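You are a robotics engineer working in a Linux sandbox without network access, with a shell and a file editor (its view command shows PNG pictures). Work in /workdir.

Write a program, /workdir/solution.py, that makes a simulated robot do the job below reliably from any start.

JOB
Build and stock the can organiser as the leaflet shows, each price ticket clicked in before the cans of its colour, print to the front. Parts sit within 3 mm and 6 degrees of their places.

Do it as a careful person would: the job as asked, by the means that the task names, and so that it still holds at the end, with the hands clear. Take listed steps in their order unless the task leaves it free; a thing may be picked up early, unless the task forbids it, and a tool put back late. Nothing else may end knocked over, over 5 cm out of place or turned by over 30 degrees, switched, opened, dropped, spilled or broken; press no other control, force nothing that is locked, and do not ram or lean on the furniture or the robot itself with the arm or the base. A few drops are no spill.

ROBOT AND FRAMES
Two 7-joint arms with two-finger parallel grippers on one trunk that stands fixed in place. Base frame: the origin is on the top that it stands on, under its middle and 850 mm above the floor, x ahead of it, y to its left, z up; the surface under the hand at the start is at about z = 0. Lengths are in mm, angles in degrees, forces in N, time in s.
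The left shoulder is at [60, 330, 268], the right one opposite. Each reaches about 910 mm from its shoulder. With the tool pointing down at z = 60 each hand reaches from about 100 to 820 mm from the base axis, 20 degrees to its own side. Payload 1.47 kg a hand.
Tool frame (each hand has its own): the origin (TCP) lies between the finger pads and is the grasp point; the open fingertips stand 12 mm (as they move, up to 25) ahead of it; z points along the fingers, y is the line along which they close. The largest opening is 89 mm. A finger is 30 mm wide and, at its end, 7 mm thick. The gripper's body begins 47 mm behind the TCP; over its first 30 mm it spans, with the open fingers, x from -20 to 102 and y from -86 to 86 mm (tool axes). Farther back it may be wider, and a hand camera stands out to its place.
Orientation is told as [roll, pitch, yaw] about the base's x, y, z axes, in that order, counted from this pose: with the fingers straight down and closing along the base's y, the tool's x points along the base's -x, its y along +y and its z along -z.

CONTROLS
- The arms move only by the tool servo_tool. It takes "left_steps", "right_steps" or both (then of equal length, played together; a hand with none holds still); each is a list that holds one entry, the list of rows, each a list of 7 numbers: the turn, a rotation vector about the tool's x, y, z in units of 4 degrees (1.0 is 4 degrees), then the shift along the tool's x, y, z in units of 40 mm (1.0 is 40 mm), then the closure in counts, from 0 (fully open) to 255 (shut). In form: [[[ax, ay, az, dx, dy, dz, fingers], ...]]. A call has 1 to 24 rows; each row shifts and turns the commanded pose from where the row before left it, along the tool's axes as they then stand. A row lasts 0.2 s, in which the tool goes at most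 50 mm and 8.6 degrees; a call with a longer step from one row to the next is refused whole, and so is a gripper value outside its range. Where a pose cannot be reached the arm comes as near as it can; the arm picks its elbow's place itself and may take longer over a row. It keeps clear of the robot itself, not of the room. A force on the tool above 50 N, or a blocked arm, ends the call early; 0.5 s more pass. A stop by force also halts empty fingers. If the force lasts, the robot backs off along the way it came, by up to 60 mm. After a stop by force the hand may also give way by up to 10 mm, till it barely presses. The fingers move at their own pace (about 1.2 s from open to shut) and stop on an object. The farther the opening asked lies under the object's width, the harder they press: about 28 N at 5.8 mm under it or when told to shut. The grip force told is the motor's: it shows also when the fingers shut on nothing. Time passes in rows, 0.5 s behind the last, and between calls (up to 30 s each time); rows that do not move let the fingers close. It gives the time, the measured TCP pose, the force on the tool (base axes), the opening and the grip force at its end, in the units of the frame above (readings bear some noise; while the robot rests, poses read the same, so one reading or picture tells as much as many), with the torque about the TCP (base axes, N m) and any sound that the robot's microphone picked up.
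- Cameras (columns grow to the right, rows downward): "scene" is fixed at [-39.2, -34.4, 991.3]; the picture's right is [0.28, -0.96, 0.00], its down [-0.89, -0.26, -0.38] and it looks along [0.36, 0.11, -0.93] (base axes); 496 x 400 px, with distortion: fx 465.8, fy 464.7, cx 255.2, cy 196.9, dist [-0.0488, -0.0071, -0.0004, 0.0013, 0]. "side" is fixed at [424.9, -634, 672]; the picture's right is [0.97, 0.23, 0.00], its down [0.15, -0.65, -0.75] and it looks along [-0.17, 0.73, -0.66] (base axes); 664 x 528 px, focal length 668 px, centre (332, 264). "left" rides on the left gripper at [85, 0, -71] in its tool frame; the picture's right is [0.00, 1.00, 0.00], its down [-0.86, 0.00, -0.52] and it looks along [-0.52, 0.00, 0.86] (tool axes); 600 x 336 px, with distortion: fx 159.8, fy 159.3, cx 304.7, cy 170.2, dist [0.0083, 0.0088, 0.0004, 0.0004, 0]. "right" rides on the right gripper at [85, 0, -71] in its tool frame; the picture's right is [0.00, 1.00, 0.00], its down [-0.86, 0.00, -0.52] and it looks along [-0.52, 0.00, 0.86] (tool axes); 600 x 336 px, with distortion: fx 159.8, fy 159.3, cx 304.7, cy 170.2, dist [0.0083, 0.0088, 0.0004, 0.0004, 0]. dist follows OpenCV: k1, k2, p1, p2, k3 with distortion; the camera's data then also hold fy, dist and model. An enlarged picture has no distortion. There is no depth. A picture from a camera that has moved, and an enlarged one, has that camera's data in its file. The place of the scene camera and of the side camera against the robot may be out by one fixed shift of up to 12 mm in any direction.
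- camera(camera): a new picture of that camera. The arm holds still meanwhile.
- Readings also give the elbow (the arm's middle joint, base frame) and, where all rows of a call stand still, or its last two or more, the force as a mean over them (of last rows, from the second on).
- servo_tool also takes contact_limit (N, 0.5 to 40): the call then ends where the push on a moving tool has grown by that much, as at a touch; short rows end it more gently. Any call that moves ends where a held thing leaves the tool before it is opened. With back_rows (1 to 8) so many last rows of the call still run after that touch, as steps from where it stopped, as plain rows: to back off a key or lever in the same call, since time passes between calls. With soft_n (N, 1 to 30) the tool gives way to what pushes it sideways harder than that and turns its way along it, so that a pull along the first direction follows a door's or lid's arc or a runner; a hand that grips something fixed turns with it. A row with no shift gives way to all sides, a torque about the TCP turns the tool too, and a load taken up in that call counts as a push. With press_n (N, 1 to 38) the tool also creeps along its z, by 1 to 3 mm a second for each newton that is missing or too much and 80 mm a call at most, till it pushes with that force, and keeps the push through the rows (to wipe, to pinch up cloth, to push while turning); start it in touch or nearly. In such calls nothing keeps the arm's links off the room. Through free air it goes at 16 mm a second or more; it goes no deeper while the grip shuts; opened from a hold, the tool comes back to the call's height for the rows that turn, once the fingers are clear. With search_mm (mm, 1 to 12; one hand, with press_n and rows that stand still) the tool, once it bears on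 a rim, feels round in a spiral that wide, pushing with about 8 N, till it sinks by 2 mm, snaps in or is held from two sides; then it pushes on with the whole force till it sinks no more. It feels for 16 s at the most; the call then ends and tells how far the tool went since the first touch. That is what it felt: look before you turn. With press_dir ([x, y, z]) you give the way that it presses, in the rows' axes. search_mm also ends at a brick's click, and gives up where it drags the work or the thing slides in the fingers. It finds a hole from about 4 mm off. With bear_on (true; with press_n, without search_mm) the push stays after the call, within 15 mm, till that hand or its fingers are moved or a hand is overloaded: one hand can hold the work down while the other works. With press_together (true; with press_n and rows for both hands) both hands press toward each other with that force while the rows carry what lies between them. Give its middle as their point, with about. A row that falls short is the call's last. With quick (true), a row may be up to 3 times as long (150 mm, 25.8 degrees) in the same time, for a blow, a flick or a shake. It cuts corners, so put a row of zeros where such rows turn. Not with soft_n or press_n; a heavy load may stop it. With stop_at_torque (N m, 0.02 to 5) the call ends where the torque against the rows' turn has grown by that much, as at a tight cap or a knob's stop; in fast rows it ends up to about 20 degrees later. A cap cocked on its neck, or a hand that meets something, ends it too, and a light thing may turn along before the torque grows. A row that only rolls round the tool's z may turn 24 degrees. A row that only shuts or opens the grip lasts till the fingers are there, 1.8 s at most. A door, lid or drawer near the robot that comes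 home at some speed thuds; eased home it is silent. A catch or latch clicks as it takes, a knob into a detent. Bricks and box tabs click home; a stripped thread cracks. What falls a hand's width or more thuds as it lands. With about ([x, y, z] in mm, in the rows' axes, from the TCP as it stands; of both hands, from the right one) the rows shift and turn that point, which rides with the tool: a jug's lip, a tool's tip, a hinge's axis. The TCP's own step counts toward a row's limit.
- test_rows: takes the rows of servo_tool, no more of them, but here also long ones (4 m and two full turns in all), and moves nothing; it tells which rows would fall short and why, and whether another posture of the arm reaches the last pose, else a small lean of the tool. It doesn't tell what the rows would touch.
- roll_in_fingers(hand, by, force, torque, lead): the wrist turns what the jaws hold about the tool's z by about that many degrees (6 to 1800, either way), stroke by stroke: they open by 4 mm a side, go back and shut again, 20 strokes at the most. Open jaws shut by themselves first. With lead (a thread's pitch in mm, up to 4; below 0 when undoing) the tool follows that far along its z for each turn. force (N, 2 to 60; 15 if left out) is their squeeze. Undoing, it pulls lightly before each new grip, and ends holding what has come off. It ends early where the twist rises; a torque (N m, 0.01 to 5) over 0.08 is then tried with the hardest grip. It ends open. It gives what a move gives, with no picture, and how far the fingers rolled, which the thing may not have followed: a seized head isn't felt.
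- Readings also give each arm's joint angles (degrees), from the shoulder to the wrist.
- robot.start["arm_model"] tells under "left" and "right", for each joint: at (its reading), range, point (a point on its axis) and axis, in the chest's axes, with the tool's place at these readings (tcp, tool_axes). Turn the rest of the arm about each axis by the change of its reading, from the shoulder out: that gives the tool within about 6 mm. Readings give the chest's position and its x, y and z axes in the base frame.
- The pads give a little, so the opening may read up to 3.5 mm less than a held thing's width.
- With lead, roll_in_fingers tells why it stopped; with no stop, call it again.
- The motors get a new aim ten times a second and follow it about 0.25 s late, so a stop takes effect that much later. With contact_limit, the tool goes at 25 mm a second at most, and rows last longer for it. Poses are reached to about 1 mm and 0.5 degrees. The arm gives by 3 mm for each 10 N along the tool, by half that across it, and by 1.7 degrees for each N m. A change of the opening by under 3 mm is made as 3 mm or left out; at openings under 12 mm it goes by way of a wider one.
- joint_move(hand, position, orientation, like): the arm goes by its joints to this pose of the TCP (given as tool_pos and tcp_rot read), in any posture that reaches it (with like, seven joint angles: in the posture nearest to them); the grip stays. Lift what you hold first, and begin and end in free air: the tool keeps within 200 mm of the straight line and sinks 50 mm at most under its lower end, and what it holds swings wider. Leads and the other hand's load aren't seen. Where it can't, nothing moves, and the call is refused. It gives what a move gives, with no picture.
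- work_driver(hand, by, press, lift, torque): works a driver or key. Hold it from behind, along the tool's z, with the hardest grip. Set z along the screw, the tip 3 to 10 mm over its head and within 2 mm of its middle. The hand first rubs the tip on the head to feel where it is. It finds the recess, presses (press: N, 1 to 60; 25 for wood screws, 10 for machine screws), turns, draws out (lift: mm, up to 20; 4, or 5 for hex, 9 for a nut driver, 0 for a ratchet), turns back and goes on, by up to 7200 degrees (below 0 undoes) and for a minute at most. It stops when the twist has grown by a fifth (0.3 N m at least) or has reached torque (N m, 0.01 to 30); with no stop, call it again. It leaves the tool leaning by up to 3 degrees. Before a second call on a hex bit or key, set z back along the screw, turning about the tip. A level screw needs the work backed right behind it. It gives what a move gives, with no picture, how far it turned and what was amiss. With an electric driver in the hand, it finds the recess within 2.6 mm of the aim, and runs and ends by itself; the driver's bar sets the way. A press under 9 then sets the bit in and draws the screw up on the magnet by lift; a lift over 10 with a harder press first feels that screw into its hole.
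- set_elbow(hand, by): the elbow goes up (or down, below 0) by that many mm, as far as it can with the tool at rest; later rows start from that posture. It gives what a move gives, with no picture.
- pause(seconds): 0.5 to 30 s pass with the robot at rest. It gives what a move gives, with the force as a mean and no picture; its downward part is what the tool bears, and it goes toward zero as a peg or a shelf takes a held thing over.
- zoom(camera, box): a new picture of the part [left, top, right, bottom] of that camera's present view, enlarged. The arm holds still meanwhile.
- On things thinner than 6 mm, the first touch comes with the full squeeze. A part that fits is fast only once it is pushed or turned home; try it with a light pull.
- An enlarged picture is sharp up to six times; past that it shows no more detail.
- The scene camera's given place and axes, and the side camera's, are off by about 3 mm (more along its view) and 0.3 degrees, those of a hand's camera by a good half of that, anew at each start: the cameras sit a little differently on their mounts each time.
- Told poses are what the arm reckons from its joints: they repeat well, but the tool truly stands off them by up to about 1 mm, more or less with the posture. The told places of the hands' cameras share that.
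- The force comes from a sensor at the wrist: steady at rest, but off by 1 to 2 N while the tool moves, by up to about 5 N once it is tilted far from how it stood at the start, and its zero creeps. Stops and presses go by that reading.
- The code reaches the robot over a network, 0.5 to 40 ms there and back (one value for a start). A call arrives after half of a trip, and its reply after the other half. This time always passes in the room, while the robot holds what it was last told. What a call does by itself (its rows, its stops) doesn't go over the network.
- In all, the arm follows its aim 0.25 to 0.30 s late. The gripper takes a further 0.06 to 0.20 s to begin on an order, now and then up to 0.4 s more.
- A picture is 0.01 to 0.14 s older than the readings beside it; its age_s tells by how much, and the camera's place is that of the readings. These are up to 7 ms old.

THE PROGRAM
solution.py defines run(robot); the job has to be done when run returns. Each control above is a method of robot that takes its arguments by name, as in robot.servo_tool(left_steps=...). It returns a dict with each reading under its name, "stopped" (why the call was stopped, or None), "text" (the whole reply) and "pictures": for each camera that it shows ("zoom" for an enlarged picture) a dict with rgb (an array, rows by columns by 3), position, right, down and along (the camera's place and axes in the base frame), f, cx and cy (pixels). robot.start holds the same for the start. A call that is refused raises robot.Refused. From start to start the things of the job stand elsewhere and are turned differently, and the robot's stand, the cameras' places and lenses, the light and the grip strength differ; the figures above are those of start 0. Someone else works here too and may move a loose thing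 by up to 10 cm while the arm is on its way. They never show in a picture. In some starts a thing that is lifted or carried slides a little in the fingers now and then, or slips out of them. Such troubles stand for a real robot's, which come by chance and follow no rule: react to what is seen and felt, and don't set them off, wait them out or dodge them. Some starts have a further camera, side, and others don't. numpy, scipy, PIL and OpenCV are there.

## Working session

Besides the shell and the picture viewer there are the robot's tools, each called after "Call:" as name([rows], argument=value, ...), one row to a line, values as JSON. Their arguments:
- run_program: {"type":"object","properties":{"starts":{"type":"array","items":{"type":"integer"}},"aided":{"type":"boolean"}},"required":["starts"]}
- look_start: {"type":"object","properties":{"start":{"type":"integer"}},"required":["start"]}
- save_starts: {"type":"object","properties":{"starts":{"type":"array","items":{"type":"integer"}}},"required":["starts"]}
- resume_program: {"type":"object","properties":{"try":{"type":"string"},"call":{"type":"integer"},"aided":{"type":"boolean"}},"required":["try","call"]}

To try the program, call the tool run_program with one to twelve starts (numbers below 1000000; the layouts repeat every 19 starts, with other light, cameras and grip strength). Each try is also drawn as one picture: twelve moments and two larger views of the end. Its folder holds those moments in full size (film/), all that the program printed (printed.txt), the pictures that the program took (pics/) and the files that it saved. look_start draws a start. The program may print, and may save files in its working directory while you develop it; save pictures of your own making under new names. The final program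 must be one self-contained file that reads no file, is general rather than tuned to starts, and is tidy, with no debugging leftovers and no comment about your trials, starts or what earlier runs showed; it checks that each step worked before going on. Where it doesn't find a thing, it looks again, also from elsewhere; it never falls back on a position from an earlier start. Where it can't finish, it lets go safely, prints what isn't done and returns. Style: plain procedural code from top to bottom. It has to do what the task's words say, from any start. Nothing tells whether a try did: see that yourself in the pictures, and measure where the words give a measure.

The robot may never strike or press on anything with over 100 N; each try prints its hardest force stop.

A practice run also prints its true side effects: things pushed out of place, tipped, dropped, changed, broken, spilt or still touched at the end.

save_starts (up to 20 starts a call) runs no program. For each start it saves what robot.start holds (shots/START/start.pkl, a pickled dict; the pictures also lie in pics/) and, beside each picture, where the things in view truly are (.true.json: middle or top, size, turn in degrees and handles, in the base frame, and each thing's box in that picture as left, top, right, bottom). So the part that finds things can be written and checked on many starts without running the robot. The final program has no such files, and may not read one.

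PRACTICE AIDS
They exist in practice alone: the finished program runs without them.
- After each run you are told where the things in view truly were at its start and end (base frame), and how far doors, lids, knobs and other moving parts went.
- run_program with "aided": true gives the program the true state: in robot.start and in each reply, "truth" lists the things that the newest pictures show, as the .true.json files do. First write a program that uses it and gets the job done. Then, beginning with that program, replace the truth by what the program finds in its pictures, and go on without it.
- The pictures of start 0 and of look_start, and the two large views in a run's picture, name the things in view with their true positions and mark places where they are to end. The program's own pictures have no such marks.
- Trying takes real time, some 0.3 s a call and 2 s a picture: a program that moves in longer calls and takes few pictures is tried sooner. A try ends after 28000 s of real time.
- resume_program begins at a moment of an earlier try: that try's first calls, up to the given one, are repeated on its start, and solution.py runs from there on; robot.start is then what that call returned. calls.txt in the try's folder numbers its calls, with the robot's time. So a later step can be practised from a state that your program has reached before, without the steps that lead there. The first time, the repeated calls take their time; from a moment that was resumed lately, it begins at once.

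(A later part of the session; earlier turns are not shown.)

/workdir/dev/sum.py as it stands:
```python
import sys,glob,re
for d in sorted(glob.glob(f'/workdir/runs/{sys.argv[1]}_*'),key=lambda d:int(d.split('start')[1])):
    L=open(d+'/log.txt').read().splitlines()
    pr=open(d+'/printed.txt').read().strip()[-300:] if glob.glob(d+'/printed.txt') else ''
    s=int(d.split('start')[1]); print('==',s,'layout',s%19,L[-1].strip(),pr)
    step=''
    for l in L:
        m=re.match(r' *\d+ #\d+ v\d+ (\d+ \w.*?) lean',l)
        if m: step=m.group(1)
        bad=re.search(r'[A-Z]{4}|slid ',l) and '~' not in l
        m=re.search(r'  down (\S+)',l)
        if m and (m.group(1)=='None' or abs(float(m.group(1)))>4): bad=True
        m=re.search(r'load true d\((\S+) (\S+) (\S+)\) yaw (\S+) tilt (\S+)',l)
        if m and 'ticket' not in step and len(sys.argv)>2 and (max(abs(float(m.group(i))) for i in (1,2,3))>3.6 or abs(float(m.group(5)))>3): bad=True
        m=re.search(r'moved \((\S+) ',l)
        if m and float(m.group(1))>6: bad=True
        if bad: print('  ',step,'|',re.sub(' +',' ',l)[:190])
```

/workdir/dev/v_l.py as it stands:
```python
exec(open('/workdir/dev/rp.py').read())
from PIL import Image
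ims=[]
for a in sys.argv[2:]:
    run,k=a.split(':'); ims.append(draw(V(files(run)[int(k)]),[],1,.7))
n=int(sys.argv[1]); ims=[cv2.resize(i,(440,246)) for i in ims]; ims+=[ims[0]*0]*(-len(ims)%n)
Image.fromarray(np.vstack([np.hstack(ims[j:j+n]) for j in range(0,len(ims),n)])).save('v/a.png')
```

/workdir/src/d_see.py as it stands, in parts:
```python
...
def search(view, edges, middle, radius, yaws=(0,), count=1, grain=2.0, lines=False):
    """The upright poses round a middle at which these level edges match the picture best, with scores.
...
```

Call:
run_program(starts=[58,59,60,61,62,63,64,65,67,68,71,72], aided=true)

```text
start 58: the program ran to its end; ended at 698 s after 504 calls; force stops 0; side effects: none; picture: runs/022_start58/film.png
truly, at the start (base frame, mm): organiser base middle [266.0, 48.0, 9.0], turned -94.0 degrees; lane divider middle [347.0, 390.0, 39.0], turned -3.0 degrees; lane divider middle [344.0, 334.0, 39.0], turned -3.0 degrees; lane divider middle [341.0, 278.0, 39.0], turned -3.0 degrees; lane divider middle [338.0, 222.0, 39.0], turned -3.0 degrees; low stop middle [197.0, 386.0, 31.0], turned -93.0 degrees; low stop middle [193.0, 314.0, 31.0], turned -93.0 degrees; low stop middle [189.0, 242.0, 31.0], turned -93.0 degrees; tall stop middle [242.0, 384.0, 49.0], turned -93.0 degrees; tall stop middle [238.0, 312.0, 49.0], turned -93.0 degrees; tall stop middle [234.0, 240.0, 49.0], turned -93.0 degrees; stout can middle [274.0, -273.0, 72.0], turned 0.0 degrees; stout can middle [382.0, -121.0, 72.0], turned -96.0 degrees; pale ale can middle [273.0, -129.0, 72.0], turned 25.0 degrees; pale ale can middle [373.0, -201.0, 72.0], turned 0.0 degrees; pilsner can middle [273.0, -201.0, 72.0], turned 50.0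 degrees
truly, at the end (base frame, mm): organiser base middle [266.0, 48.0, 9.0], turned -94.0 degrees; lane divider middle [267.0, -52.0, 41.0], turned 176.0 degrees; lane divider middle [272.0, 15.0, 41.0], turned 176.0 degrees; lane divider middle [277.0, 80.0, 41.0], turned 176.0 degrees; lane divider middle [281.0, 146.0, 41.0], turned -4.0 degrees; low stop middle [217.0, 118.0, 33.0], turned -94.0 degrees; low stop middle [207.0, -14.0, 33.0], turned 86.0 degrees; low stop middle [212.0, 52.0, 33.0], turned -94.0 degrees; tall stop middle [328.0, 44.0, 51.0], turned -94.0 degrees; tall stop middle [323.0, -22.0, 51.0], turned -94.0 degrees; tall stop middle [335.0, 110.0, 51.0], turned -94.0 degrees; stout can middle [301.0, 109.0, 74.0], turned -5.0 degrees; stout can middle [247.0, 115.0, 74.0], turned -5.0 degrees; pale ale can middle [240.0, 50.0, 74.0], turned -35.0 degrees; pale ale can middle [298.0, 43.0, 74.0], turned -3.0 degrees; pilsner can middle [238.0, -17.0, 74.0], turned -4.0 degrees

start 59: the program ran to its end; ended at 795 s after 561 calls; force stops 0; side effects: none; picture: runs/022_start59/film.png
truly, at the start (base frame, mm): organiser base middle [252.0, 72.0, 9.0], turned 175.0 degrees; lane divider middle [354.0, 394.0, 39.0], turned 3.0 degrees; lane divider middle [357.0, 338.0, 39.0], turned 3.0 degrees; lane divider middle [360.0, 282.0, 39.0], turned 3.0 degrees; lane divider middle [363.0, 227.0, 39.0], turned 3.0 degrees; low stop middle [205.0, 375.0, 31.0], turned -87.0 degrees; low stop middle [208.0, 303.0, 31.0], turned -87.0 degrees; low stop middle [212.0, 231.0, 31.0], turned -87.0 degrees; tall stop middle [250.0, 377.0, 49.0], turned -87.0 degrees; tall stop middle [253.0, 305.0, 49.0], turned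 -87.0 degrees; tall stop middle [257.0, 233.0, 49.0], turned -87.0 degrees; stout can middle [280.0, -279.0, 72.0], turned 0.0 degrees; stout can middle [380.0, -135.0, 72.0], turned -25.0 degrees; pale ale can middle [280.0, -135.0, 72.0], turned 25.0 degrees; pale ale can middle [380.0, -207.0, 72.0], turned 0.0 degrees; pilsner can middle [280.0, -207.0, 72.0], turned 50.0 degrees
truly, at the end (base frame, mm): organiser base middle [251.0, 70.0, 9.0], turned 176.0 degrees; lane divider middle [151.0, 69.0, 41.0], turned -94.0 degrees; lane divider middle [217.0, 64.0, 41.0], turned -94.0 degrees; lane divider middle [283.0, 60.0, 41.0], turned 86.0 degrees; lane divider middle [349.0, 55.0, 41.0], turned 86.0 degrees; low stop middle [189.0, 129.0, 33.0], turned -4.0 degrees; low stop middle [255.0, 124.0, 33.0], turned 176.0 degrees; low stop middle [321.0, 120.0, 33.0], turned 176.0 degrees; tall stop middle [246.0, 9.0, 51.0], turned -4.0 degrees; tall stop middle [181.0, 13.0, 51.0], turned -4.0 degrees; tall stop middle [312.0, 4.0, 51.0], turned 176.0 degrees; stout can middle [316.0, 35.0, 74.0], turned 87.0 degrees; stout can middle [318.0, 89.0, 74.0], turned 87.0 degrees; pale ale can middle [252.0, 92.0, 74.0], turned 87.0 degrees; pale ale can middle [248.0, 39.0, 74.0], turned 86.0 degrees; pilsner can middle [187.0, 97.0, 74.0], turned 88.0 degrees

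start 60: the program crashed; ended at 336 s after 274 calls; force stops 0; side effects: none; picture: runs/022_start60/film.png
truly, at the start (base frame, mm): organiser base middle [284.0, 253.0, 9.0], turned -88.0 degrees; lane divider middle [335.0, 597.0, 39.0], turned 4.0 degrees; lane divider middle [339.0, 541.0, 39.0], turned 4.0 degrees; lane divider middle [343.0, 485.0, 39.0], turned 4.0 degrees; lane divider middle [347.0, 429.0, 39.0], turned 4.0 degrees; low stop middle [187.0, 574.0, 31.0], turned -86.0 degrees; low stop middle [192.0, 502.0, 31.0], turned -86.0 degrees; low stop middle [197.0, 430.0, 31.0], turned -86.0 degrees; tall stop middle [231.0, 577.0, 49.0], turned -86.0 degrees; tall stop middle [237.0, 505.0, 49.0], turned -86.0 degrees; tall stop middle [242.0, 434.0, 49.0], turned -86.0 degrees; stout can middle [280.0, -79.0, 72.0], turned 0.0 degrees; stout can middle [380.0, 65.0, 72.0], turned -25.0 degrees; pale ale can middle [280.0, 65.0, 72.0], turned 25.0 degrees; pale ale can middle [380.0, -7.0, 72.0], turned 0.0 degrees; pilsner can middle [280.0, -7.0, 72.0], turned 50.0 degrees
truly, at the end (base frame, mm): organiser base middle [284.0, 253.0, 9.0], turned -88.0 degrees; lane divider middle [296.0, 154.0, 41.0], turned -178.0 degrees; lane divider middle [294.0, 220.0, 41.0], turned 2.0 degrees; lane divider middle [292.0, 286.0, 41.0], turned -178.0 degrees; lane divider middle [290.0, 352.0, 41.0], turned 2.0 degrees; low stop middle [233.0, 185.0, 33.0], turned -88.0 degrees; low stop middle [231.0, 251.0, 33.0], turned 92.0 degrees; low stop middle [228.0, 317.0, 33.0], turned 92.0 degrees; tall stop middle [347.0, 255.0, 51.0], turned -88.0 degrees; tall stop middle [349.0, 189.0, 51.0], turned -88.0 degrees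; tall stop middle [344.0, 321.0, 51.0], turned -88.0 degrees; stout can middle [280.0, -79.0, 72.0], turned 0.0 degrees; stout can middle [380.0, 65.0, 72.0], turned -25.0 degrees; pale ale can middle [280.0, 65.0, 72.0], turned 25.0 degrees; pale ale can middle [380.0, -7.0, 72.0], turned 0.0 degrees; pilsner can middle [280.0, -7.0, 72.0], turned 50.0 degrees
solution.py:813: RuntimeWarning: Mean of empty slice.
  scale = view.f / np.linalg.norm(points - view.pose[:3, 3], axis=1).mean()
  ret = ret.dtype.type(ret / rcount)
Traceback (most recent call last):
  File "solution.py", line 1509, in run
    make_room(cell)
    ~~~~~~~~~^^^^^^
  File "solution.py", line 1464, in make_room
    if plan and grip(cell, plan):
                ~~~~^^^^^^^^^^^^
  File "solution.py", line 1324, in grip
    if not see_part(cell, hand, part):
           ~~~~~~~~^^^^^^^^^^^^^^^^^^
  File "solution.py", line 1268, in see_part
    move, share = fit_parts(view, part.pose, group)
                  ~~~~~~~~~^^^^^^^^^^^^^^^^^^^^^^^^
  File "solution.py", line 1060, in fit_parts
    fitted, share = fit_pose(view, pose, lambda trial: group_edges(view, trial, members), doubt, reaches)
                    ~~~~~~~~^^^^^^^^^^^^^^^^^^^^^^^^^^^^^^^^^^^^^^^^^^^^^^^^^^^^^^^^^^^^^^^^^^^^^^^^^^^^^
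  File "solution.py", line 847, in fit_pose
    measured = measure_edges(view, fitted, edges_of(fitted), reach)
  File "solution.py", line 815, in measure_edges
    offsets = np.arange(-np.ceil(span) - 2, np.ceil(span) + 2.1, 0.5)
ValueError: arange: cannot compute length

start 61: the program ran to its end; ended at 615 s after 477 calls; force stops 0; side effects: none; picture: runs/022_start61/film.png
truly, at the start (base frame, mm): organiser base middle [259.0, 265.0, 9.0], turned -88.0 degrees; lane divider middle [355.0, 591.0, 39.0], turned 0.0 degrees; lane divider middle [355.0, 535.0, 39.0], turned 0.0 degrees; lane divider middle [355.0, 479.0, 39.0], turned 0.0 degrees; lane divider middle [355.0, 423.0, 39.0], turned 0.0 degrees; low stop middle [205.0, 579.0, 31.0], turned -90.0 degrees; low stop middle [205.0, 507.0, 31.0], turned -90.0 degrees; low stop middle [205.0, 435.0, 31.0], turned -90.0 degrees; tall stop middle [250.0, 579.0, 49.0], turned -90.0 degrees; tall stop middle [250.0, 507.0, 49.0], turned -90.0 degrees; tall stop middle [250.0, 435.0, 49.0], turned -90.0 degrees; stout can middle [280.0, -79.0, 72.0], turned 0.0 degrees; stout can middle [364.0, 76.0, 72.0], turned -8.0 degrees; pale ale can middle [280.0, 65.0, 72.0], turned 25.0 degrees; pale ale can middle [380.0, -7.0, 72.0], turned 0.0 degrees; pilsner can middle [280.0, -7.0, 72.0], turned 50.0 degrees
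truly, at the end (base frame, mm): organiser base middle [326.0, 264.0, 9.0], turned -88.0 degrees; lane divider middle [338.0, 165.0, 41.0], turned 2.0 degrees; lane divider middle [336.0, 231.0, 41.0], turned 2.0 degrees; lane divider middle [333.0, 297.0, 41.0], turned 2.0 degrees; lane divider middle [331.0, 363.0, 41.0], turned 2.0 degrees; low stop middle [274.0, 196.0, 33.0], turned -88.0 degrees; low stop middle [272.0, 261.0, 33.0], turned 92.0 degrees; low stop middle [270.0, 328.0, 33.0], turned -88.0 degrees; tall stop middle [388.0, 265.0, 51.0], turned -88.0 degrees; tall stop middle [393.0, 200.0, 51.0], turned -88.0 degrees; tall stop middle [386.0, 331.0, 51.0], turned -88.0 degrees; stout can middle [356.0, 329.0, 74.0], turned 3.0 degrees; stout can middle [302.0, 329.0, 74.0], turned 1.0 degrees; pale ale can middle [302.0, 262.0, 74.0], turned 3.0 degrees; pale ale can middle [359.0, 263.0, 74.0], turned 2.0 degrees; pilsner can middle [305.0, 196.0, 74.0], turned 2.0 degrees

start 62: the program ran to its end; ended at 622 s after 478 calls; force stops 0; side effects: none; picture: runs/022_start62/film.png
truly, at the start (base frame, mm): organiser base middle [240.0, 96.0, 9.0], turned -84.0 degrees; lane divider middle [409.0, 444.0, 39.0], turned -3.0 degrees; lane divider middle [406.0, 388.0, 39.0], turned -3.0 degrees; lane divider middle [403.0, 332.0, 39.0], turned -3.0 degrees; lane divider middle [400.0, 276.0, 39.0], turned -3.0 degrees; low stop middle [259.0, 440.0, 31.0], turned -93.0 degrees; low stop middle [255.0, 368.0, 31.0], turned -93.0 degrees; low stop middle [251.0, 296.0, 31.0], turned -93.0 degrees; tall stop middle [304.0, 438.0, 49.0], turned -93.0 degrees; tall stop middle [300.0, 366.0, 49.0], turned -93.0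 degrees; tall stop middle [296.0, 294.0, 49.0], turned -93.0 degrees; stout can middle [330.0, -229.0, 72.0], turned 0.0 degrees; stout can middle [430.0, -85.0, 72.0], turned -25.0 degrees; pale ale can middle [330.0, -85.0, 72.0], turned 25.0 degrees; pale ale can middle [430.0, -157.0, 72.0], turned 0.0 degrees; pilsner can middle [330.0, -157.0, 72.0], turned 50.0 degrees
truly, at the end (base frame, mm): organiser base middle [241.0, 96.0, 9.0], turned -84.0 degrees; lane divider middle [259.0, -2.0, 41.0], turned 6.0 degrees; lane divider middle [252.0, 64.0, 41.0], turned -174.0 degrees; lane divider middle [245.0, 130.0, 41.0], turned -174.0 degrees; lane divider middle [238.0, 195.0, 41.0], turned 6.0 degrees; low stop middle [194.0, 24.0, 33.0], turned -84.0 degrees; low stop middle [187.0, 90.0, 33.0], turned 96.0 degrees; low stop middle [180.0, 156.0, 33.0], turned -84.0 degrees; tall stop middle [302.0, 102.0, 51.0], turned -84.0 degrees; tall stop middle [309.0, 37.0, 51.0], turned -84.0 degrees; tall stop middle [295.0, 168.0, 51.0], turned -84.0 degrees; stout can middle [265.0, 163.0, 74.0], turned 5.0 degrees; stout can middle [209.0, 159.0, 74.0], turned 6.0 degrees; pale ale can middle [217.0, 92.0, 74.0], turned 6.0 degrees; pale ale can middle [273.0, 99.0, 74.0], turned 6.0 degrees; pilsner can middle [225.0, 27.0, 74.0], turned 5.0 degrees

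start 63: the program ran to its end; ended at 594 s after 456 calls; force stops 0; side effects: none; picture: runs/022_start63/film.png
truly, at the start (base frame, mm): organiser base middle [330.0, 260.0, 9.0], turned -94.0 degrees; lane divider middle [416.0, 600.0, 39.0], turned -3.0 degrees; lane divider middle [413.0, 544.0, 39.0], turned -3.0 degrees; lane divider middle [410.0, 488.0, 39.0], turned -3.0 degrees; lane divider middle [407.0, 432.0, 39.0], turned -3.0 degrees; low stop middle [266.0, 596.0, 31.0], turned -93.0 degrees; low stop middle [262.0, 524.0, 31.0], turned -93.0 degrees; low stop middle [258.0, 452.0, 31.0], turned -93.0 degrees; tall stop middle [311.0, 594.0, 49.0], turned -93.0 degrees; tall stop middle [307.0, 522.0, 49.0], turned -93.0 degrees; tall stop middle [303.0, 450.0, 49.0], turned -93.0 degrees; stout can middle [329.0, -74.0, 72.0], turned 3.0 degrees; stout can middle [420.0, 75.0, 72.0], turned -22.0 degrees; pale ale can middle [320.0, 69.0, 72.0], turned 28.0 degrees; pale ale can middle [424.0, 4.0, 72.0], turned 3.0 degrees; pilsner can middle [324.0, -2.0, 72.0], turned 53.0 degrees
truly, at the end (base frame, mm): organiser base middle [330.0, 260.0, 9.0], turned -94.0 degrees; lane divider middle [331.0, 160.0, 41.0], turned -4.0 degrees; lane divider middle [336.0, 226.0, 41.0], turned 176.0 degrees; lane divider middle [340.0, 292.0, 41.0], turned -4.0 degrees; lane divider middle [346.0, 358.0, 41.0], turned -4.0 degrees; low stop middle [272.0, 198.0, 33.0], turned -94.0 degrees; low stop middle [276.0, 263.0, 33.0], turned -94.0 degrees; low stop middle [281.0, 329.0, 33.0], turned -94.0 degrees; tall stop middle [392.0, 255.0, 51.0], turned -94.0 degrees; tall stop middle [387.0, 190.0, 51.0], turned -94.0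 degrees; tall stop middle [397.0, 321.0, 51.0], turned -94.0 degrees; stout can middle [367.0, 321.0, 74.0], turned -4.0 degrees; stout can middle [311.0, 328.0, 74.0], turned -4.0 degrees; pale ale can middle [306.0, 260.0, 74.0], turned -5.0 degrees; pale ale can middle [362.0, 256.0, 74.0], turned -5.0 degrees; pilsner can middle [302.0, 195.0, 74.0], turned -6.0 degrees

start 64: the program ran to its end; ended at 632 s after 486 calls; force stops 0; side effects: none; picture: runs/022_start64/film.png
truly, at the start (base frame, mm): organiser base middle [316.0, 103.0, 9.0], turned -87.0 degrees; lane divider middle [358.0, 447.0, 39.0], turned 2.0 degrees; lane divider middle [360.0, 391.0, 39.0], turned 2.0 degrees; lane divider middle [362.0, 335.0, 39.0], turned 2.0 degrees; lane divider middle [365.0, 279.0, 39.0], turned 2.0 degrees; low stop middle [208.0, 429.0, 31.0], turned -88.0 degrees; low stop middle [211.0, 357.0, 31.0], turned -88.0 degrees; low stop middle [214.0, 285.0, 31.0], turned -88.0 degrees; tall stop middle [253.0, 431.0, 49.0], turned -88.0 degrees; tall stop middle [256.0, 359.0, 49.0], turned -88.0 degrees; tall stop middle [259.0, 287.0, 49.0], turned -88.0 degrees; stout can middle [280.0, -229.0, 72.0], turned 0.0 degrees; stout can middle [370.0, -77.0, 72.0], turned 81.0 degrees; pale ale can middle [272.0, -69.0, 72.0], turned -31.0 degrees; pale ale can middle [380.0, -157.0, 72.0], turned 0.0 degrees; pilsner can middle [280.0, -157.0, 72.0], turned 50.0 degrees
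truly, at the end (base frame, mm): organiser base middle [316.0, 103.0, 9.0], turned -87.0 degrees; lane divider middle [329.0, 4.0, 41.0], turned 3.0 degrees; lane divider middle [325.0, 70.0, 41.0], turned 3.0 degrees; lane divider middle [322.0, 136.0, 41.0], turned 3.0 degrees; lane divider middle [319.0, 202.0, 41.0], turned 3.0 degrees; low stop middle [265.0, 35.0, 33.0], turned 93.0 degrees; low stop middle [261.0, 100.0, 33.0], turned -87.0 degrees; low stop middle [258.0, 166.0, 33.0], turned -87.0 degrees; tall stop middle [378.0, 106.0, 51.0], turned -87.0 degrees; tall stop middle [381.0, 40.0, 51.0], turned -87.0 degrees; tall stop middle [374.0, 172.0, 51.0], turned -87.0 degrees; stout can middle [344.0, 170.0, 74.0], turned 1.0 degrees; stout can middle [289.0, 168.0, 74.0], turned -178.0 degrees; pale ale can middle [293.0, 100.0, 74.0], turned 2.0 degrees; pale ale can middle [347.0, 104.0, 74.0], turned 3.0 degrees; pilsner can middle [296.0, 34.0, 74.0], turned 2.0 degrees

start 65: the program ran to its end; ended at 654 s after 487 calls; force stops 0; side effects: none; picture: runs/022_start65/film.png
truly, at the start (base frame, mm): organiser base middle [256.0, 259.0, 9.0], turned -87.0 degrees; lane divider middle [355.0, 591.0, 39.0], turned 0.0 degrees; lane divider middle [355.0, 535.0, 39.0], turned 0.0 degrees; lane divider middle [355.0, 479.0, 39.0], turned 0.0 degrees; lane divider middle [355.0, 423.0, 39.0], turned 0.0 degrees; low stop middle [205.0, 579.0, 31.0], turned -90.0 degrees; low stop middle [205.0, 507.0, 31.0], turned -90.0 degrees; low stop middle [205.0, 435.0, 31.0], turned -90.0 degrees; tall stop middle [250.0, 579.0, 49.0], turned -90.0 degrees; tall stop middle [250.0, 507.0, 49.0], turned -90.0 degrees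; tall stop middle [250.0, 435.0, 49.0], turned -90.0 degrees; stout can middle [280.0, -79.0, 72.0], turned 0.0 degrees; stout can middle [380.0, 65.0, 72.0], turned -25.0 degrees; pale ale can middle [267.0, 82.0, 72.0], turned -157.0 degrees; pale ale can middle [380.0, -7.0, 72.0], turned 0.0 degrees; pilsner can middle [280.0, -7.0, 72.0], turned 50.0 degrees
truly, at the end (base frame, mm): organiser base middle [323.0, 259.0, 9.0], turned -88.0 degrees; lane divider middle [335.0, 160.0, 41.0], turned 2.0 degrees; lane divider middle [332.0, 226.0, 41.0], turned 2.0 degrees; lane divider middle [330.0, 292.0, 41.0], turned -178.0 degrees; lane divider middle [327.0, 358.0, 41.0], turned 2.0 degrees; low stop middle [271.0, 191.0, 33.0], turned -88.0 degrees; low stop middle [269.0, 256.0, 33.0], turned 92.0 degrees; low stop middle [266.0, 323.0, 33.0], turned -88.0 degrees; tall stop middle [385.0, 261.0, 51.0], turned -88.0 degrees; tall stop middle [390.0, 196.0, 51.0], turned -88.0 degrees; tall stop middle [382.0, 327.0, 51.0], turned -88.0 degrees; stout can middle [352.0, 325.0, 74.0], turned 3.0 degrees; stout can middle [296.0, 324.0, 74.0], turned 3.0 degrees; pale ale can middle [299.0, 257.0, 74.0], turned 176.0 degrees; pale ale can middle [355.0, 258.0, 74.0], turned 1.0 degrees; pilsner can middle [302.0, 191.0, 74.0], turned 2.0 degrees

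start 67: the program crashed; ended at 330 s after 264 calls; force stops 0; side effects: none; picture: runs/022_start67/film.png
truly, at the start (base frame, mm): organiser base middle [292.0, 208.0, 9.0], turned -93.0 degrees; lane divider middle [355.0, 541.0, 39.0], turned 0.0 degrees; lane divider middle [355.0, 485.0, 39.0], turned 0.0 degrees; lane divider middle [355.0, 429.0, 39.0], turned 0.0 degrees; lane divider middle [355.0, 373.0, 39.0], turned 0.0 degrees; low stop middle [205.0, 529.0, 31.0], turned -90.0 degrees; low stop middle [205.0, 457.0, 31.0], turned -90.0 degrees; low stop middle [205.0, 385.0, 31.0], turned -90.0 degrees; tall stop middle [250.0, 529.0, 49.0], turned -90.0 degrees; tall stop middle [250.0, 457.0, 49.0], turned -90.0 degrees; tall stop middle [250.0, 385.0, 49.0], turned -90.0 degrees; stout can middle [292.0, -123.0, 72.0], turned 2.0 degrees; stout can middle [387.0, 25.0, 72.0], turned -23.0 degrees; pale ale can middle [287.0, 21.0, 72.0], turned 27.0 degrees; pale ale can middle [389.0, -47.0, 72.0], turned 2.0 degrees; pilsner can middle [290.0, -51.0, 72.0], turned 52.0 degrees
truly, at the end (base frame, mm): organiser base middle [292.0, 208.0, 9.0], turned -93.0 degrees; lane divider middle [295.0, 109.0, 41.0], turned 177.0 degrees; lane divider middle [298.0, 175.0, 41.0], turned -3.0 degrees; lane divider middle [302.0, 241.0, 41.0], turned 178.0 degrees; lane divider middle [304.0, 307.0, 41.0], turned -3.0 degrees; low stop middle [235.0, 144.0, 33.0], turned -93.0 degrees; low stop middle [237.0, 210.0, 33.0], turned 87.0 degrees; low stop middle [240.0, 277.0, 33.0], turned 87.0 degrees; tall stop middle [354.0, 205.0, 51.0], turned -93.0 degrees; tall stop middle [351.0, 139.0, 51.0], turned -93.0 degrees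; tall stop middle [356.0, 271.0, 51.0], turned -93.0 degrees; stout can middle [292.0, -123.0, 72.0], turned 2.0 degrees; stout can middle [387.0, 25.0, 72.0], turned -23.0 degrees; pale ale can middle [287.0, 21.0, 72.0], turned 27.0 degrees; pale ale can middle [389.0, -47.0, 72.0], turned 2.0 degrees; pilsner can middle [290.0, -51.0, 72.0], turned 52.0 degrees
solution.py:813: RuntimeWarning: Mean of empty slice.
  scale = view.f / np.linalg.norm(points - view.pose[:3, 3], axis=1).mean()
  ret = ret.dtype.type(ret / rcount)
Traceback (most recent call last):
  File "solution.py", line 1509, in run
    make_room(cell)
    ~~~~~~~~~^^^^^^
  File "solution.py", line 1464, in make_room
    if plan and grip(cell, plan):
                ~~~~^^^^^^^^^^^^
  File "solution.py", line 1324, in grip
    if not see_part(cell, hand, part):
           ~~~~~~~~^^^^^^^^^^^^^^^^^^
  File "solution.py", line 1268, in see_part
    move, share = fit_parts(view, part.pose, group)
                  ~~~~~~~~~^^^^^^^^^^^^^^^^^^^^^^^^
  File "solution.py", line 1060, in fit_parts
    fitted, share = fit_pose(view, pose, lambda trial: group_edges(view, trial, members), doubt, reaches)
                    ~~~~~~~~^^^^^^^^^^^^^^^^^^^^^^^^^^^^^^^^^^^^^^^^^^^^^^^^^^^^^^^^^^^^^^^^^^^^^^^^^^^^^
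  File "solution.py", line 847, in fit_pose
    measured = measure_edges(view, fitted, edges_of(fitted), reach)
  File "solution.py", line 815, in measure_edges
    offsets = np.arange(-np.ceil(span) - 2, np.ceil(span) + 2.1, 0.5)
ValueError: arange: cannot compute length

start 68: the program ran to its end; ended at 628 s after 466 calls; force stops 0; side effects: none; picture: runs/022_start68/film.png
truly, at the start (base frame, mm): organiser base middle [326.0, 107.0, 9.0], turned -93.0 degrees; lane divider middle [390.0, 439.0, 39.0], turned -1.0 degrees; lane divider middle [389.0, 383.0, 39.0], turned -1.0 degrees; lane divider middle [388.0, 327.0, 39.0], turned -1.0 degrees; lane divider middle [386.0, 271.0, 39.0], turned -1.0 degrees; low stop middle [240.0, 431.0, 31.0], turned -91.0 degrees; low stop middle [238.0, 359.0, 31.0], turned -91.0 degrees; low stop middle [237.0, 287.0, 31.0], turned -91.0 degrees; tall stop middle [285.0, 430.0, 49.0], turned -91.0 degrees; tall stop middle [283.0, 358.0, 49.0], turned -91.0 degrees; tall stop middle [282.0, 286.0, 49.0], turned -91.0 degrees; stout can middle [330.0, -226.0, 72.0], turned -1.0 degrees; stout can middle [434.0, -85.0, 72.0], turned -26.0 degrees; pale ale can middle [334.0, -82.0, 72.0], turned 24.0 degrees; pale ale can middle [432.0, -157.0, 72.0], turned -1.0 degrees; pilsner can middle [332.0, -154.0, 72.0], turned 49.0 degrees
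truly, at the end (base frame, mm): organiser base middle [326.0, 107.0, 9.0], turned -93.0 degrees; lane divider middle [328.0, 7.0, 41.0], turned 177.0 degrees; lane divider middle [333.0, 73.0, 41.0], turned 177.0 degrees; lane divider middle [337.0, 139.0, 41.0], turned 177.0 degrees; lane divider middle [341.0, 205.0, 41.0], turned -4.0 degrees; low stop middle [269.0, 44.0, 33.0], turned 86.0 degrees; low stop middle [272.0, 110.0, 33.0], turned -94.0 degrees; low stop middle [277.0, 176.0, 33.0], turned -94.0 degrees; tall stop middle [388.0, 103.0, 51.0], turned -93.0 degrees; tall stop middle [385.0, 37.0, 51.0], turned -93.0 degrees; tall stop middle [392.0, 169.0, 51.0], turned -93.0 degrees; stout can middle [362.0, 169.0, 74.0], turned -3.0 degrees; stout can middle [308.0, 173.0, 74.0], turned -3.0 degrees; pale ale can middle [303.0, 107.0, 74.0], turned -2.0 degrees; pale ale can middle [359.0, 105.0, 74.0], turned -3.0 degrees; pilsner can middle [298.0, 42.0, 74.0], turned -3.0 degrees

start 71: the program ran to its end; ended at 629 s after 469 calls; force stops 0; side effects: none; picture: runs/022_start71/film.png
truly, at the start (base frame, mm): organiser base middle [334.0, 102.0, 9.0], turned -91.0 degrees; lane divider middle [355.0, 441.0, 39.0], turned 0.0 degrees; lane divider middle [355.0, 385.0, 39.0], turned 0.0 degrees; lane divider middle [355.0, 329.0, 39.0], turned 0.0 degrees; lane divider middle [355.0, 273.0, 39.0], turned 0.0 degrees; low stop middle [205.0, 429.0, 31.0], turned -90.0 degrees; low stop middle [205.0, 357.0, 31.0], turned -90.0 degrees; low stop middle [205.0, 285.0, 31.0], turned -90.0 degrees; tall stop middle [250.0, 429.0, 49.0], turned -90.0 degrees; tall stop middle [250.0, 357.0, 49.0], turned -90.0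 degrees; tall stop middle [250.0, 285.0, 49.0], turned -90.0 degrees; stout can middle [280.0, -229.0, 72.0], turned 0.0 degrees; stout can middle [397.0, -86.0, 72.0], turned -103.0 degrees; pale ale can middle [290.0, -68.0, 72.0], turned -82.0 degrees; pale ale can middle [380.0, -157.0, 72.0], turned 0.0 degrees; pilsner can middle [280.0, -157.0, 72.0], turned 50.0 degrees
truly, at the end (base frame, mm): organiser base middle [334.0, 102.0, 9.0], turned -91.0 degrees; lane divider middle [341.0, 3.0, 41.0], turned -1.0 degrees; lane divider middle [342.0, 68.0, 41.0], turned 180.0 degrees; lane divider middle [342.0, 135.0, 41.0], turned -1.0 degrees; lane divider middle [343.0, 200.0, 41.0], turned -1.0 degrees; low stop middle [280.0, 37.0, 33.0], turned 89.0 degrees; low stop middle [280.0, 102.0, 33.0], turned -91.0 degrees; low stop middle [280.0, 168.0, 33.0], turned -91.0 degrees; tall stop middle [396.0, 101.0, 51.0], turned -91.0 degrees; tall stop middle [395.0, 35.0, 51.0], turned -91.0 degrees; tall stop middle [396.0, 167.0, 51.0], turned -91.0 degrees; stout can middle [366.0, 168.0, 74.0], turned 0.0 degrees; stout can middle [309.0, 166.0, 74.0], turned -1.0 degrees; pale ale can middle [309.0, 101.0, 74.0], turned -1.0 degrees; pale ale can middle [366.0, 102.0, 74.0], turned -1.0 degrees; pilsner can middle [309.0, 36.0, 74.0], turned -2.0 degrees

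start 72: the program ran to its end; ended at 589 s after 454 calls; force stops 0; side effects: none; picture: runs/022_start72/film.png
truly, at the start (base frame, mm): organiser base middle [357.0, 263.0, 9.0], turned -91.0 degrees; lane divider middle [396.0, 597.0, 39.0], turned 1.0 degrees; lane divider middle [397.0, 541.0, 39.0], turned 1.0 degrees; lane divider middle [399.0, 485.0, 39.0], turned 1.0 degrees; lane divider middle [400.0, 429.0, 39.0], turned 1.0 degrees; low stop middle [246.0, 582.0, 31.0], turned -89.0 degrees; low stop middle [248.0, 510.0, 31.0], turned -89.0 degrees; low stop middle [250.0, 438.0, 31.0], turned -89.0 degrees; tall stop middle [291.0, 583.0, 49.0], turned -89.0 degrees; tall stop middle [293.0, 511.0, 49.0], turned -89.0 degrees; tall stop middle [295.0, 439.0, 49.0], turned -89.0 degrees; stout can middle [324.0, -71.0, 72.0], turned -5.0 degrees; stout can middle [435.0, 64.0, 72.0], turned -30.0 degrees; pale ale can middle [335.0, 72.0, 72.0], turned 20.0 degrees; pale ale can middle [429.0, -7.0, 72.0], turned -5.0 degrees; pilsner can middle [330.0, 1.0, 72.0], turned 45.0 degrees
truly, at the end (base frame, mm): organiser base middle [357.0, 263.0, 9.0], turned -91.0 degrees; lane divider middle [363.0, 163.0, 41.0], turned -1.0 degrees; lane divider middle [364.0, 229.0, 41.0], turned -1.0 degrees; lane divider middle [365.0, 296.0, 41.0], turned -1.0 degrees; lane divider middle [367.0, 362.0, 41.0], turned -1.0 degrees; low stop middle [302.0, 197.0, 33.0], turned -91.0 degrees; low stop middle [303.0, 264.0, 33.0], turned -91.0 degrees; low stop middle [304.0, 329.0, 33.0], turned -91.0 degrees; tall stop middle [419.0, 261.0, 51.0], turned -91.0 degrees; tall stop middle [417.0, 195.0, 51.0], turned -91.0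 degrees; tall stop middle [420.0, 327.0, 51.0], turned -91.0 degrees; stout can middle [389.0, 326.0, 74.0], turned -2.0 degrees; stout can middle [334.0, 329.0, 74.0], turned -2.0 degrees; pale ale can middle [333.0, 263.0, 74.0], turned -2.0 degrees; pale ale can middle [388.0, 262.0, 74.0], turned -2.0 degrees; pilsner can middle [332.0, 197.0, 74.0], turned -3.0 degrees
```

```bash
cd /workdir && python3 dev/sum.py 022 | cut -c1-200 | grep -v "^  File\|^    \|Traceback"
```

```text
== 58 layout 1 698 #504 v100 end 1492.1 
   2 tall stop red right |  147 #128 v34 CHECK FAILED
== 59 layout 2 795 #561 v108 end 1677.9 
   3 low stop green right |  173 #141 v36 STOP servo_tool stopped in row 6 (right hand): the held thing left the tool; the commanded pose is now the measured one
   3 low stop green right |  173 #141 v36 SLIPPED OUT ()
   4 low stop green right |  219 #177 v43 down 26.5 0 (-1.0 0.20 0.40) ()
   4 low stop green right |  248 #188 v44 OFF ITS PLACE
   5 low stop green right |  281 #215 v49 STOP servo_tool stopped in row 6 (right hand): the held thing left the tool; the commanded pose is now the measured one
   5 low stop green right |  281 #215 v49 SLIPPED OUT ()
   15 can black left |  611 #446 v90 STOP servo_tool stopped in row 6 (left hand): the held thing left the tool; the commanded pose is now the measured one
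   15 can black left |  611 #446 v90 HEARD thud
   15 can black left |  611 #446 v90 SLIPPED OUT (thud)
   17 ticket orange left |  718 #512 v100 down 7.1 0 (0.50 -0.20 1.5) ()
== 60 layout 3 329 #270 v61    slide -45 inf ^^^^^^^^^^^^^^^^^^^^^^^^^^^
ValueError: arange: cannot compute length
== 61 layout 4 615 #477 v99 end 1354.9 
   4 low stop green left |  218 #178 v42 slid (68.6 -1.3 -0.50) (-10.4 -0.20 7.0)
   18 ticket black left |  606 #469 v98 down 4.7 0 (1.0 2.0 -2.3) (snap)
== 62 layout 5 622 #478 v97 end 1343.0 
== 63 layout 6 594 #456 v97 end 1279.3 
== 64 layout 7 632 #486 v102 end 1342.1 
   11 can blue left |  397 #320 v70 OFF ITS PLACE
== 65 layout 8 654 #487 v101 end 1429.8 
   4 low stop green left |  216 #175 v42 slid (68.5 -0.60 -0.30) (-14.1 -0.10 8.1)
   10 can orange left |  372 #293 v64 STOP servo_tool stopped in row 6 (left hand): the held thing left the tool; the commanded pose is now the measured one
   10 can orange left |  372 #293 v64 SLIPPED OUT ()
   10 can orange left |  385 #301 v65 STOP servo_tool stopped in row 6 (left hand): the held thing left the tool; the commanded pose is now the measured one
   10 can orange left |  385 #301 v65 SLIPPED OUT ()
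== 67 layout 10 324 #260 v57    slide 25 21.4 ^^^^^^^^^^^^^^^^^^^^^^^^^^^
ValueError: arange: cannot compute length
== 68 layout 11 628 #465 v96 end 1348.2 
   6 divider white left |  249 #201 v45 REFUSED left (102.0 6.6 -81.8 115.6 7.3 75.0 -113.5) it found no way there; nothing moved
== 71 layout 14 629 #469 v100 end 1353.0 
== 72 layout 15 588 #454 v92 end 1278.3 
   3 low stop green left |  153 #128 v31 down 7.7 0 (0.10 0.30 0.10) ()
   7 divider white left |  261 #216 v47 down 7.9 0 (-0.40 0.50 -0.20) ()
```

```bash
cd /workdir && awk '$1>=130 && $1<=150' runs/022_start58/log.txt | cut -c1-200; echo; awk '$1>=196 && $1<=275' runs/022_start59/log.txt | cut -c1-200; echo; awk '$1>=375 && $1<=425' runs/022_start64/log.txt | cut -c1-200
```

```text
 131 #114 v31 ~   off (-0.06 0.42 0.20)
 134 #116 v31 ~  grip 4.0 (0.00 -0.20 0.00)
 139 #120 v32 ~  base <266.3 47.3 18.0|-4.1> moved (0.40 0.00) 0.86
 140 #122 v33   load true d(0.60 1.8 -0.90) yaw 0 tilt 0
 141 #123 v33 ~   off (0.15 -0.23 0.90)
 144 #124 v33   down 0.50 0 (-0.10 -0.40 0.40) ()
 144 #124 v33 ~  seated (0.05 -0.33 0.50) ()
 144 #124 v33 ~  let go (-0.10 -0.40 0.40)
 147 #128 v34   check False False 0.46 true d(2.1 1.3 0.50) yaw 0 tilt 4
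 147 #128 v34 CHECK FAILED
 147 #128 v34    slide 0 15.2
 147 #128 v34 3 low stop green left lean -45 cost 27.0 None

 198 #161 v40   check <-0.0 -0.4 0.0|-180.0> 0.05 1.0 true d(-0.30 0.50 0.00) yaw 0 tilt 0
 198 #161 v40 4 low stop green right lean 0 cost 12.1 None
 205 #166 v41   seen <208.6 302.0 16.0|-87.3> 1.0 (0.22 0.25) true d(-0.70 1.0 0.00) yaw 0 tilt 0
 206 #167 v41 ~   off (0.38 0.16 0.30)
 210 #169 v41 ~  grip 4.1 (-0.30 -0.20 -0.20)
 216 #173 v42 ~  base <252.1 72.5 18.0|-95.0> moved (0.51 0.10) 0.84
 217 #175 v43   load true d(2.0 0.10 -18.9) yaw 0 tilt 0
 218 #176 v43 ~   off (0.21 0.39 0.20)
 219 #177 v43   down 26.5 0 (-1.0 0.20 0.40) ()
 222 #179 v43   caught False (-0.10 -7.4 -0.20) (-0.30 -0.30 -0.40)
 241 #181 v43    pressed {'press_n': 12, 'search_mm': 4} (254.5 121.7 72.1) (8.9 8.9 5.8) ()
 243 #183 v43   caught True (-2.6 -1.1 -2.5) (-1.3 1.5 0.00)
 244 #184 v43 ~  seated (-4.5 -5.4 18.4) ()
 244 #184 v43 ~  let go (-4.1 1.3 0.90)
 248 #188 v44   check <2.2 2.8 0.0|0.0> 0.09 1.0 true d(-1.8 -2.3 0.00) yaw 0 tilt 0
 248 #188 v44 OFF ITS PLACE
 248 #188 v44 4 low stop green right lean 0 cost 0.21 None
 251 #192 v45   seen <254.3 123.5 18.0|175.2> 1.0 (0.17 0.46) true d(0.70 0.50 0.00) yaw 0 tilt 0
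 253 #193 v45 ~   off (0.13 -0.02 0.50)
 256 #195 v45 ~  grip 4.1 (-0.50 0.10 0.00)
 260 #199 v46 ~  base <250.3 70.2 18.0|-94.0> moved (3.0 0.93) 0.80
 261 #201 v47   load true d(-0.20 -0.30 0.20) yaw 0 tilt 0
 263 #202 v47 ~   off (-0.31 0.46 0.30)
 265 #203 v47   down -0.40 0 (-0.60 -0.20 1.2) ()
 265 #203 v47 ~  seated (0.29 -0.14 -0.40) ()
 265 #203 v47 ~  let go (-0.60 -0.20 1.2)
 269 #207 v48   check <-0.3 0.2 0.0|-0.1> 0.05 1.0 true d(0.90 -0.00 0.00) yaw 0 tilt 0
 269 #207 v48 5 low stop green right lean 0 cost 3.6 None
 274 #211 v49   seen <212.2 230.4 16.0|-87.3> 1.0 (0.12 0.16) true d(-0.20 0.60 -0.00) yaw 0 tilt 0
 275 #212 v49 ~   off (0.00 0.24 0.50)

 377 #307 v67 ~  grip 52.6 (0.30 -0.10 0.10)
 385 #312 v68 ~  base <315.4 102.9 18.0|3.0> moved (0.09 0.13) 0.81
 386 #314 v69   load 
 387 #315 v69 ~   off (-0.04 -0.45 0.14)
 393 #316 v69   down -0.06 (0.20 -0.10 -2.3) ()
 393 #316 v69 ~  let go (0.20 -0.10 -2.3)
 397 #320 v70   check <1.2 1.6 0.0|-178.0> 0.00 0.41 true d(30.7 1.4 -22.5) yaw -89 tilt 0
 397 #320 v70 OFF ITS PLACE
 397 #320 v70 11 can blue left lean 0 cost 0.55 None
 401 #324 v71   seen <351.1 40.6 18.0|-175.0> 0.41 (0.42 0.00) true d(29.9 -0.60 -22.5) yaw 88 tilt 0
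 401 #324 v71 ~  colour blue (-0.14 -0.04 0.62 103)
 403 #325 v71 ~   off (0.31 -0.60 0.00)
 407 #327 v71 ~  grip 52.6 (0.30 0.10 0.40)
 410 #331 v72 ~  base <315.0 103.0 18.0|3.1> moved (0.41 0.14) 0.65
 412 #333 v73   load 
 413 #334 v73 ~   off (0.02 -0.23 0.00)
 419 #335 v73   down 0.00 (0.60 0.10 -2.0) ()
 419 #335 v73 ~  let go (0.60 0.10 -2.0)
 422 #339 v74   check <0.6 -0.1 0.0|-179.1> 0.00 0.41 true d(30.9 1.2 -22.5) yaw 89 tilt 0
 422 #339 v74 12 can black left lean 0 cost 7.4 None
```

```bash
cd /workdir && python3 dev/v_l.py 3 022_start58:34 022_start59:42 022_start59:43 022_start59:44 022_start59:45 022_start64:70 && echo ok
```

```text
ok
```

View /workdir/v/a.png

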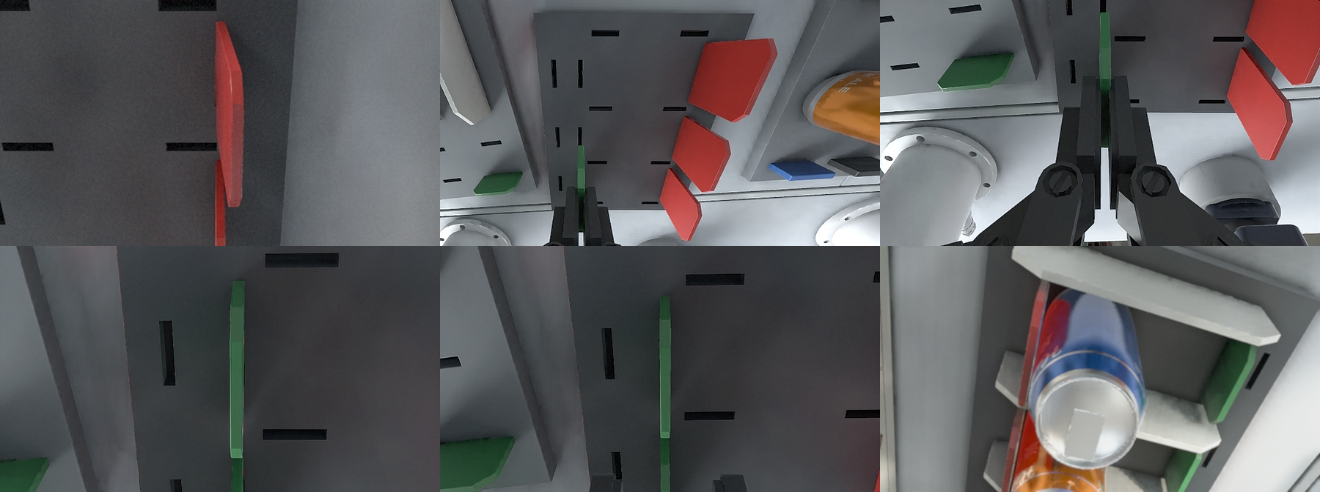

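```bash
cd /workdir && python3 - <<'E'
import glob,re
for d in sorted(glob.glob('runs/02[0-2]_*')):
    T=open(d+'/replies.txt').read().split('\n#')
    for i,t in enumerate(T):
        if 'held thing left' in t:
            hand='left' if '(left hand)' in t else 'right'
            def pos(t):
                m=re.search(hand+r'_tool_pos: (\[.*?\])',t); return m and m.group(1)
            def tt(t):
                m=re.search(r'\nt: (\S+)',t); return m and m.group(1)
            print(d[5:],t[:14].replace('\n',' '),re.search(r'stopped[^:]*',t).group(0),tt(T[i-1]),tt(t),pos(T[i-1]),pos(t),'thud' in t)
E
cat dev/x_lift.py
```

```text
020_start38 468 servo_tool stopped in row 6 (left hand) 630.6 632.6 [196.8, -207.5, 58.1] [197.1, -207.6, 195.7] False
020_start39 131 servo_tool stopped in row 5 (left hand) 152.2 153.7 [192.9, 307.4, 49.0] [192.5, 306.9, 149.7] False
020_start40 283 servo_tool stopped in row 5 (left hand) 391.2 392.8 [363.3, 227.5, 66.0] [363.3, 227.4, 167.9] False
020_start41 109 servo_tool stopped in row 5 (left hand) 128.8 130.2 [242.2, 432.5, 85.1] [241.9, 432.6, 186.2] False
020_start50 184 servo_tool stopped in row 5 (left hand) 224.2 225.7 [200.1, 465.4, 49.3] [199.2, 465.8, 150.7] False
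020_start51 269 servo_tool stopped in row 5 (left hand) 325.2 326.9 [381.4, -7.8, 123.4] [381.3, -7.7, 214.3] False
020_start51 440 servo_tool stopped in row 5 (right hand) 580.6 582.3 [379.8, 66.1, 123.0] [380.4, 65.7, 214.2] False
021_start38 380 servo_tool stopped in row 5 (left hand) 577.4 578.9 [357.2, 336.1, 66.9] [356.2, 335.7, 168.6] False
021_start38 492 servo_tool stopped in row 2 (right hand) 738.4 739.5 [249.9, 376.2, 187.0] [250.6, 376.9, 187.8] False
021_start41 444 servo_tool stopped in row 5 (left hand) 699.6 701.2 [240.6, 505.0, 86.7] [240.1, 504.9, 187.6] False
021_start51 472 servo_tool stopped in row 4 (left hand) 723.0 724.2 [250.4, 578.1, 188.0] [250.1, 579.0, 115.2] False
022_start59 141 servo_tool stopped in row 6 (right hand) 171.6 173.3 [204.6, 371.9, 51.3] [204.6, 371.3, 151.2] False
022_start59 215 servo_tool stopped in row 6 (right hand) 279.0 281.0 [212.3, 230.5, 51.9] [212.3, 230.4, 153.8] False
022_start59 446 servo_tool stopped in row 6 (left hand) 609.2 611.2 [379.0, -134.7, 123.4] [379.1, -133.9, 250.6] True
022_start65 293 servo_tool stopped in row 6 (left hand) 370.8 372.5 [379.9, -6.6, 123.7] [380.6, -6.4, 229.6] False
022_start65 301 servo_tool stopped in row 6 (left hand) 382.9 384.6 [379.2, -6.0, 123.4] [379.2, -5.4, 242.3] False


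def run(robot):
    cell = SimpleNamespace(robot=robot, readings=dict(robot.start), heard=[], parts=[], base=None, anchor=None,
                           margins=MARGINS[0], active="right", corrections={}, vacated=[], failed={hand: [] for hand in HANDS},
                           held=dict.fromkeys(HANDS), counts=dict.fromkeys(HANDS, 0))
    cell.aim = {hand: tool_pose(cell, hand) for hand in HANDS}
    cell.mounts = {hand: inverse(cell.aim[hand]) @ camera_pose(robot.start["pictures"][hand]) for hand in HANDS}
    survey(cell)
    order = [p for kind in ("ticket", "can", "divider", "tall stop", "low stop") for p in [q for q in cell.parts if q.kind == kind][1:3]]
    for part in order:
        plan = plan_transfer(cell, part, part.pose)
        if not plan: continue
        log(cell, 0, part.kind, part.colour, plan.hand, "lean", plan.lean)
        hand = plan.hand
        try:
            if not grip(cell, plan): continue
            origin = part.pose
            for i in range(7):
                start = cell.aim[hand]
                rise(cell, hand, carry_height(cell, part))
                if holds(cell, hand, part.kind):
                    servo(cell, hand, (shift(25) @ cell.aim[hand], 25), (cell.aim[hand], 25))
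                if not holds(cell, hand, part.kind):
                    log(cell, "SLIPPED OUT", i, cell.heard)
                    cell.held[hand], part.pose = None, origin
                    if not grip(cell, plan): break
                    origin = part.pose
                    continue
                if not insert(cell, hand, origin, False):
                    log(cell, "NOT IN"); break
                cell.aim[hand] = tool_pose(cell, hand) if abs(tool_pose(cell, hand)[2, 3] - cell.aim[hand][2, 3]) > 3 else cell.aim[hand]
                set_fingers(cell, hand, release_gap(part.kind))
                if i < 6:
                    servo(cell, hand, (shift(z=12) @ start, 10), (start, 10))
                    set_fingers(cell, hand, 0)
            if cell.held[hand]:
                part.pose = origin
                let_go(cell, hand)
        except RuntimeError as e:
            log(cell, "ERROR", e)
            cell.held[hand] = None
    log(cell, "end")
```

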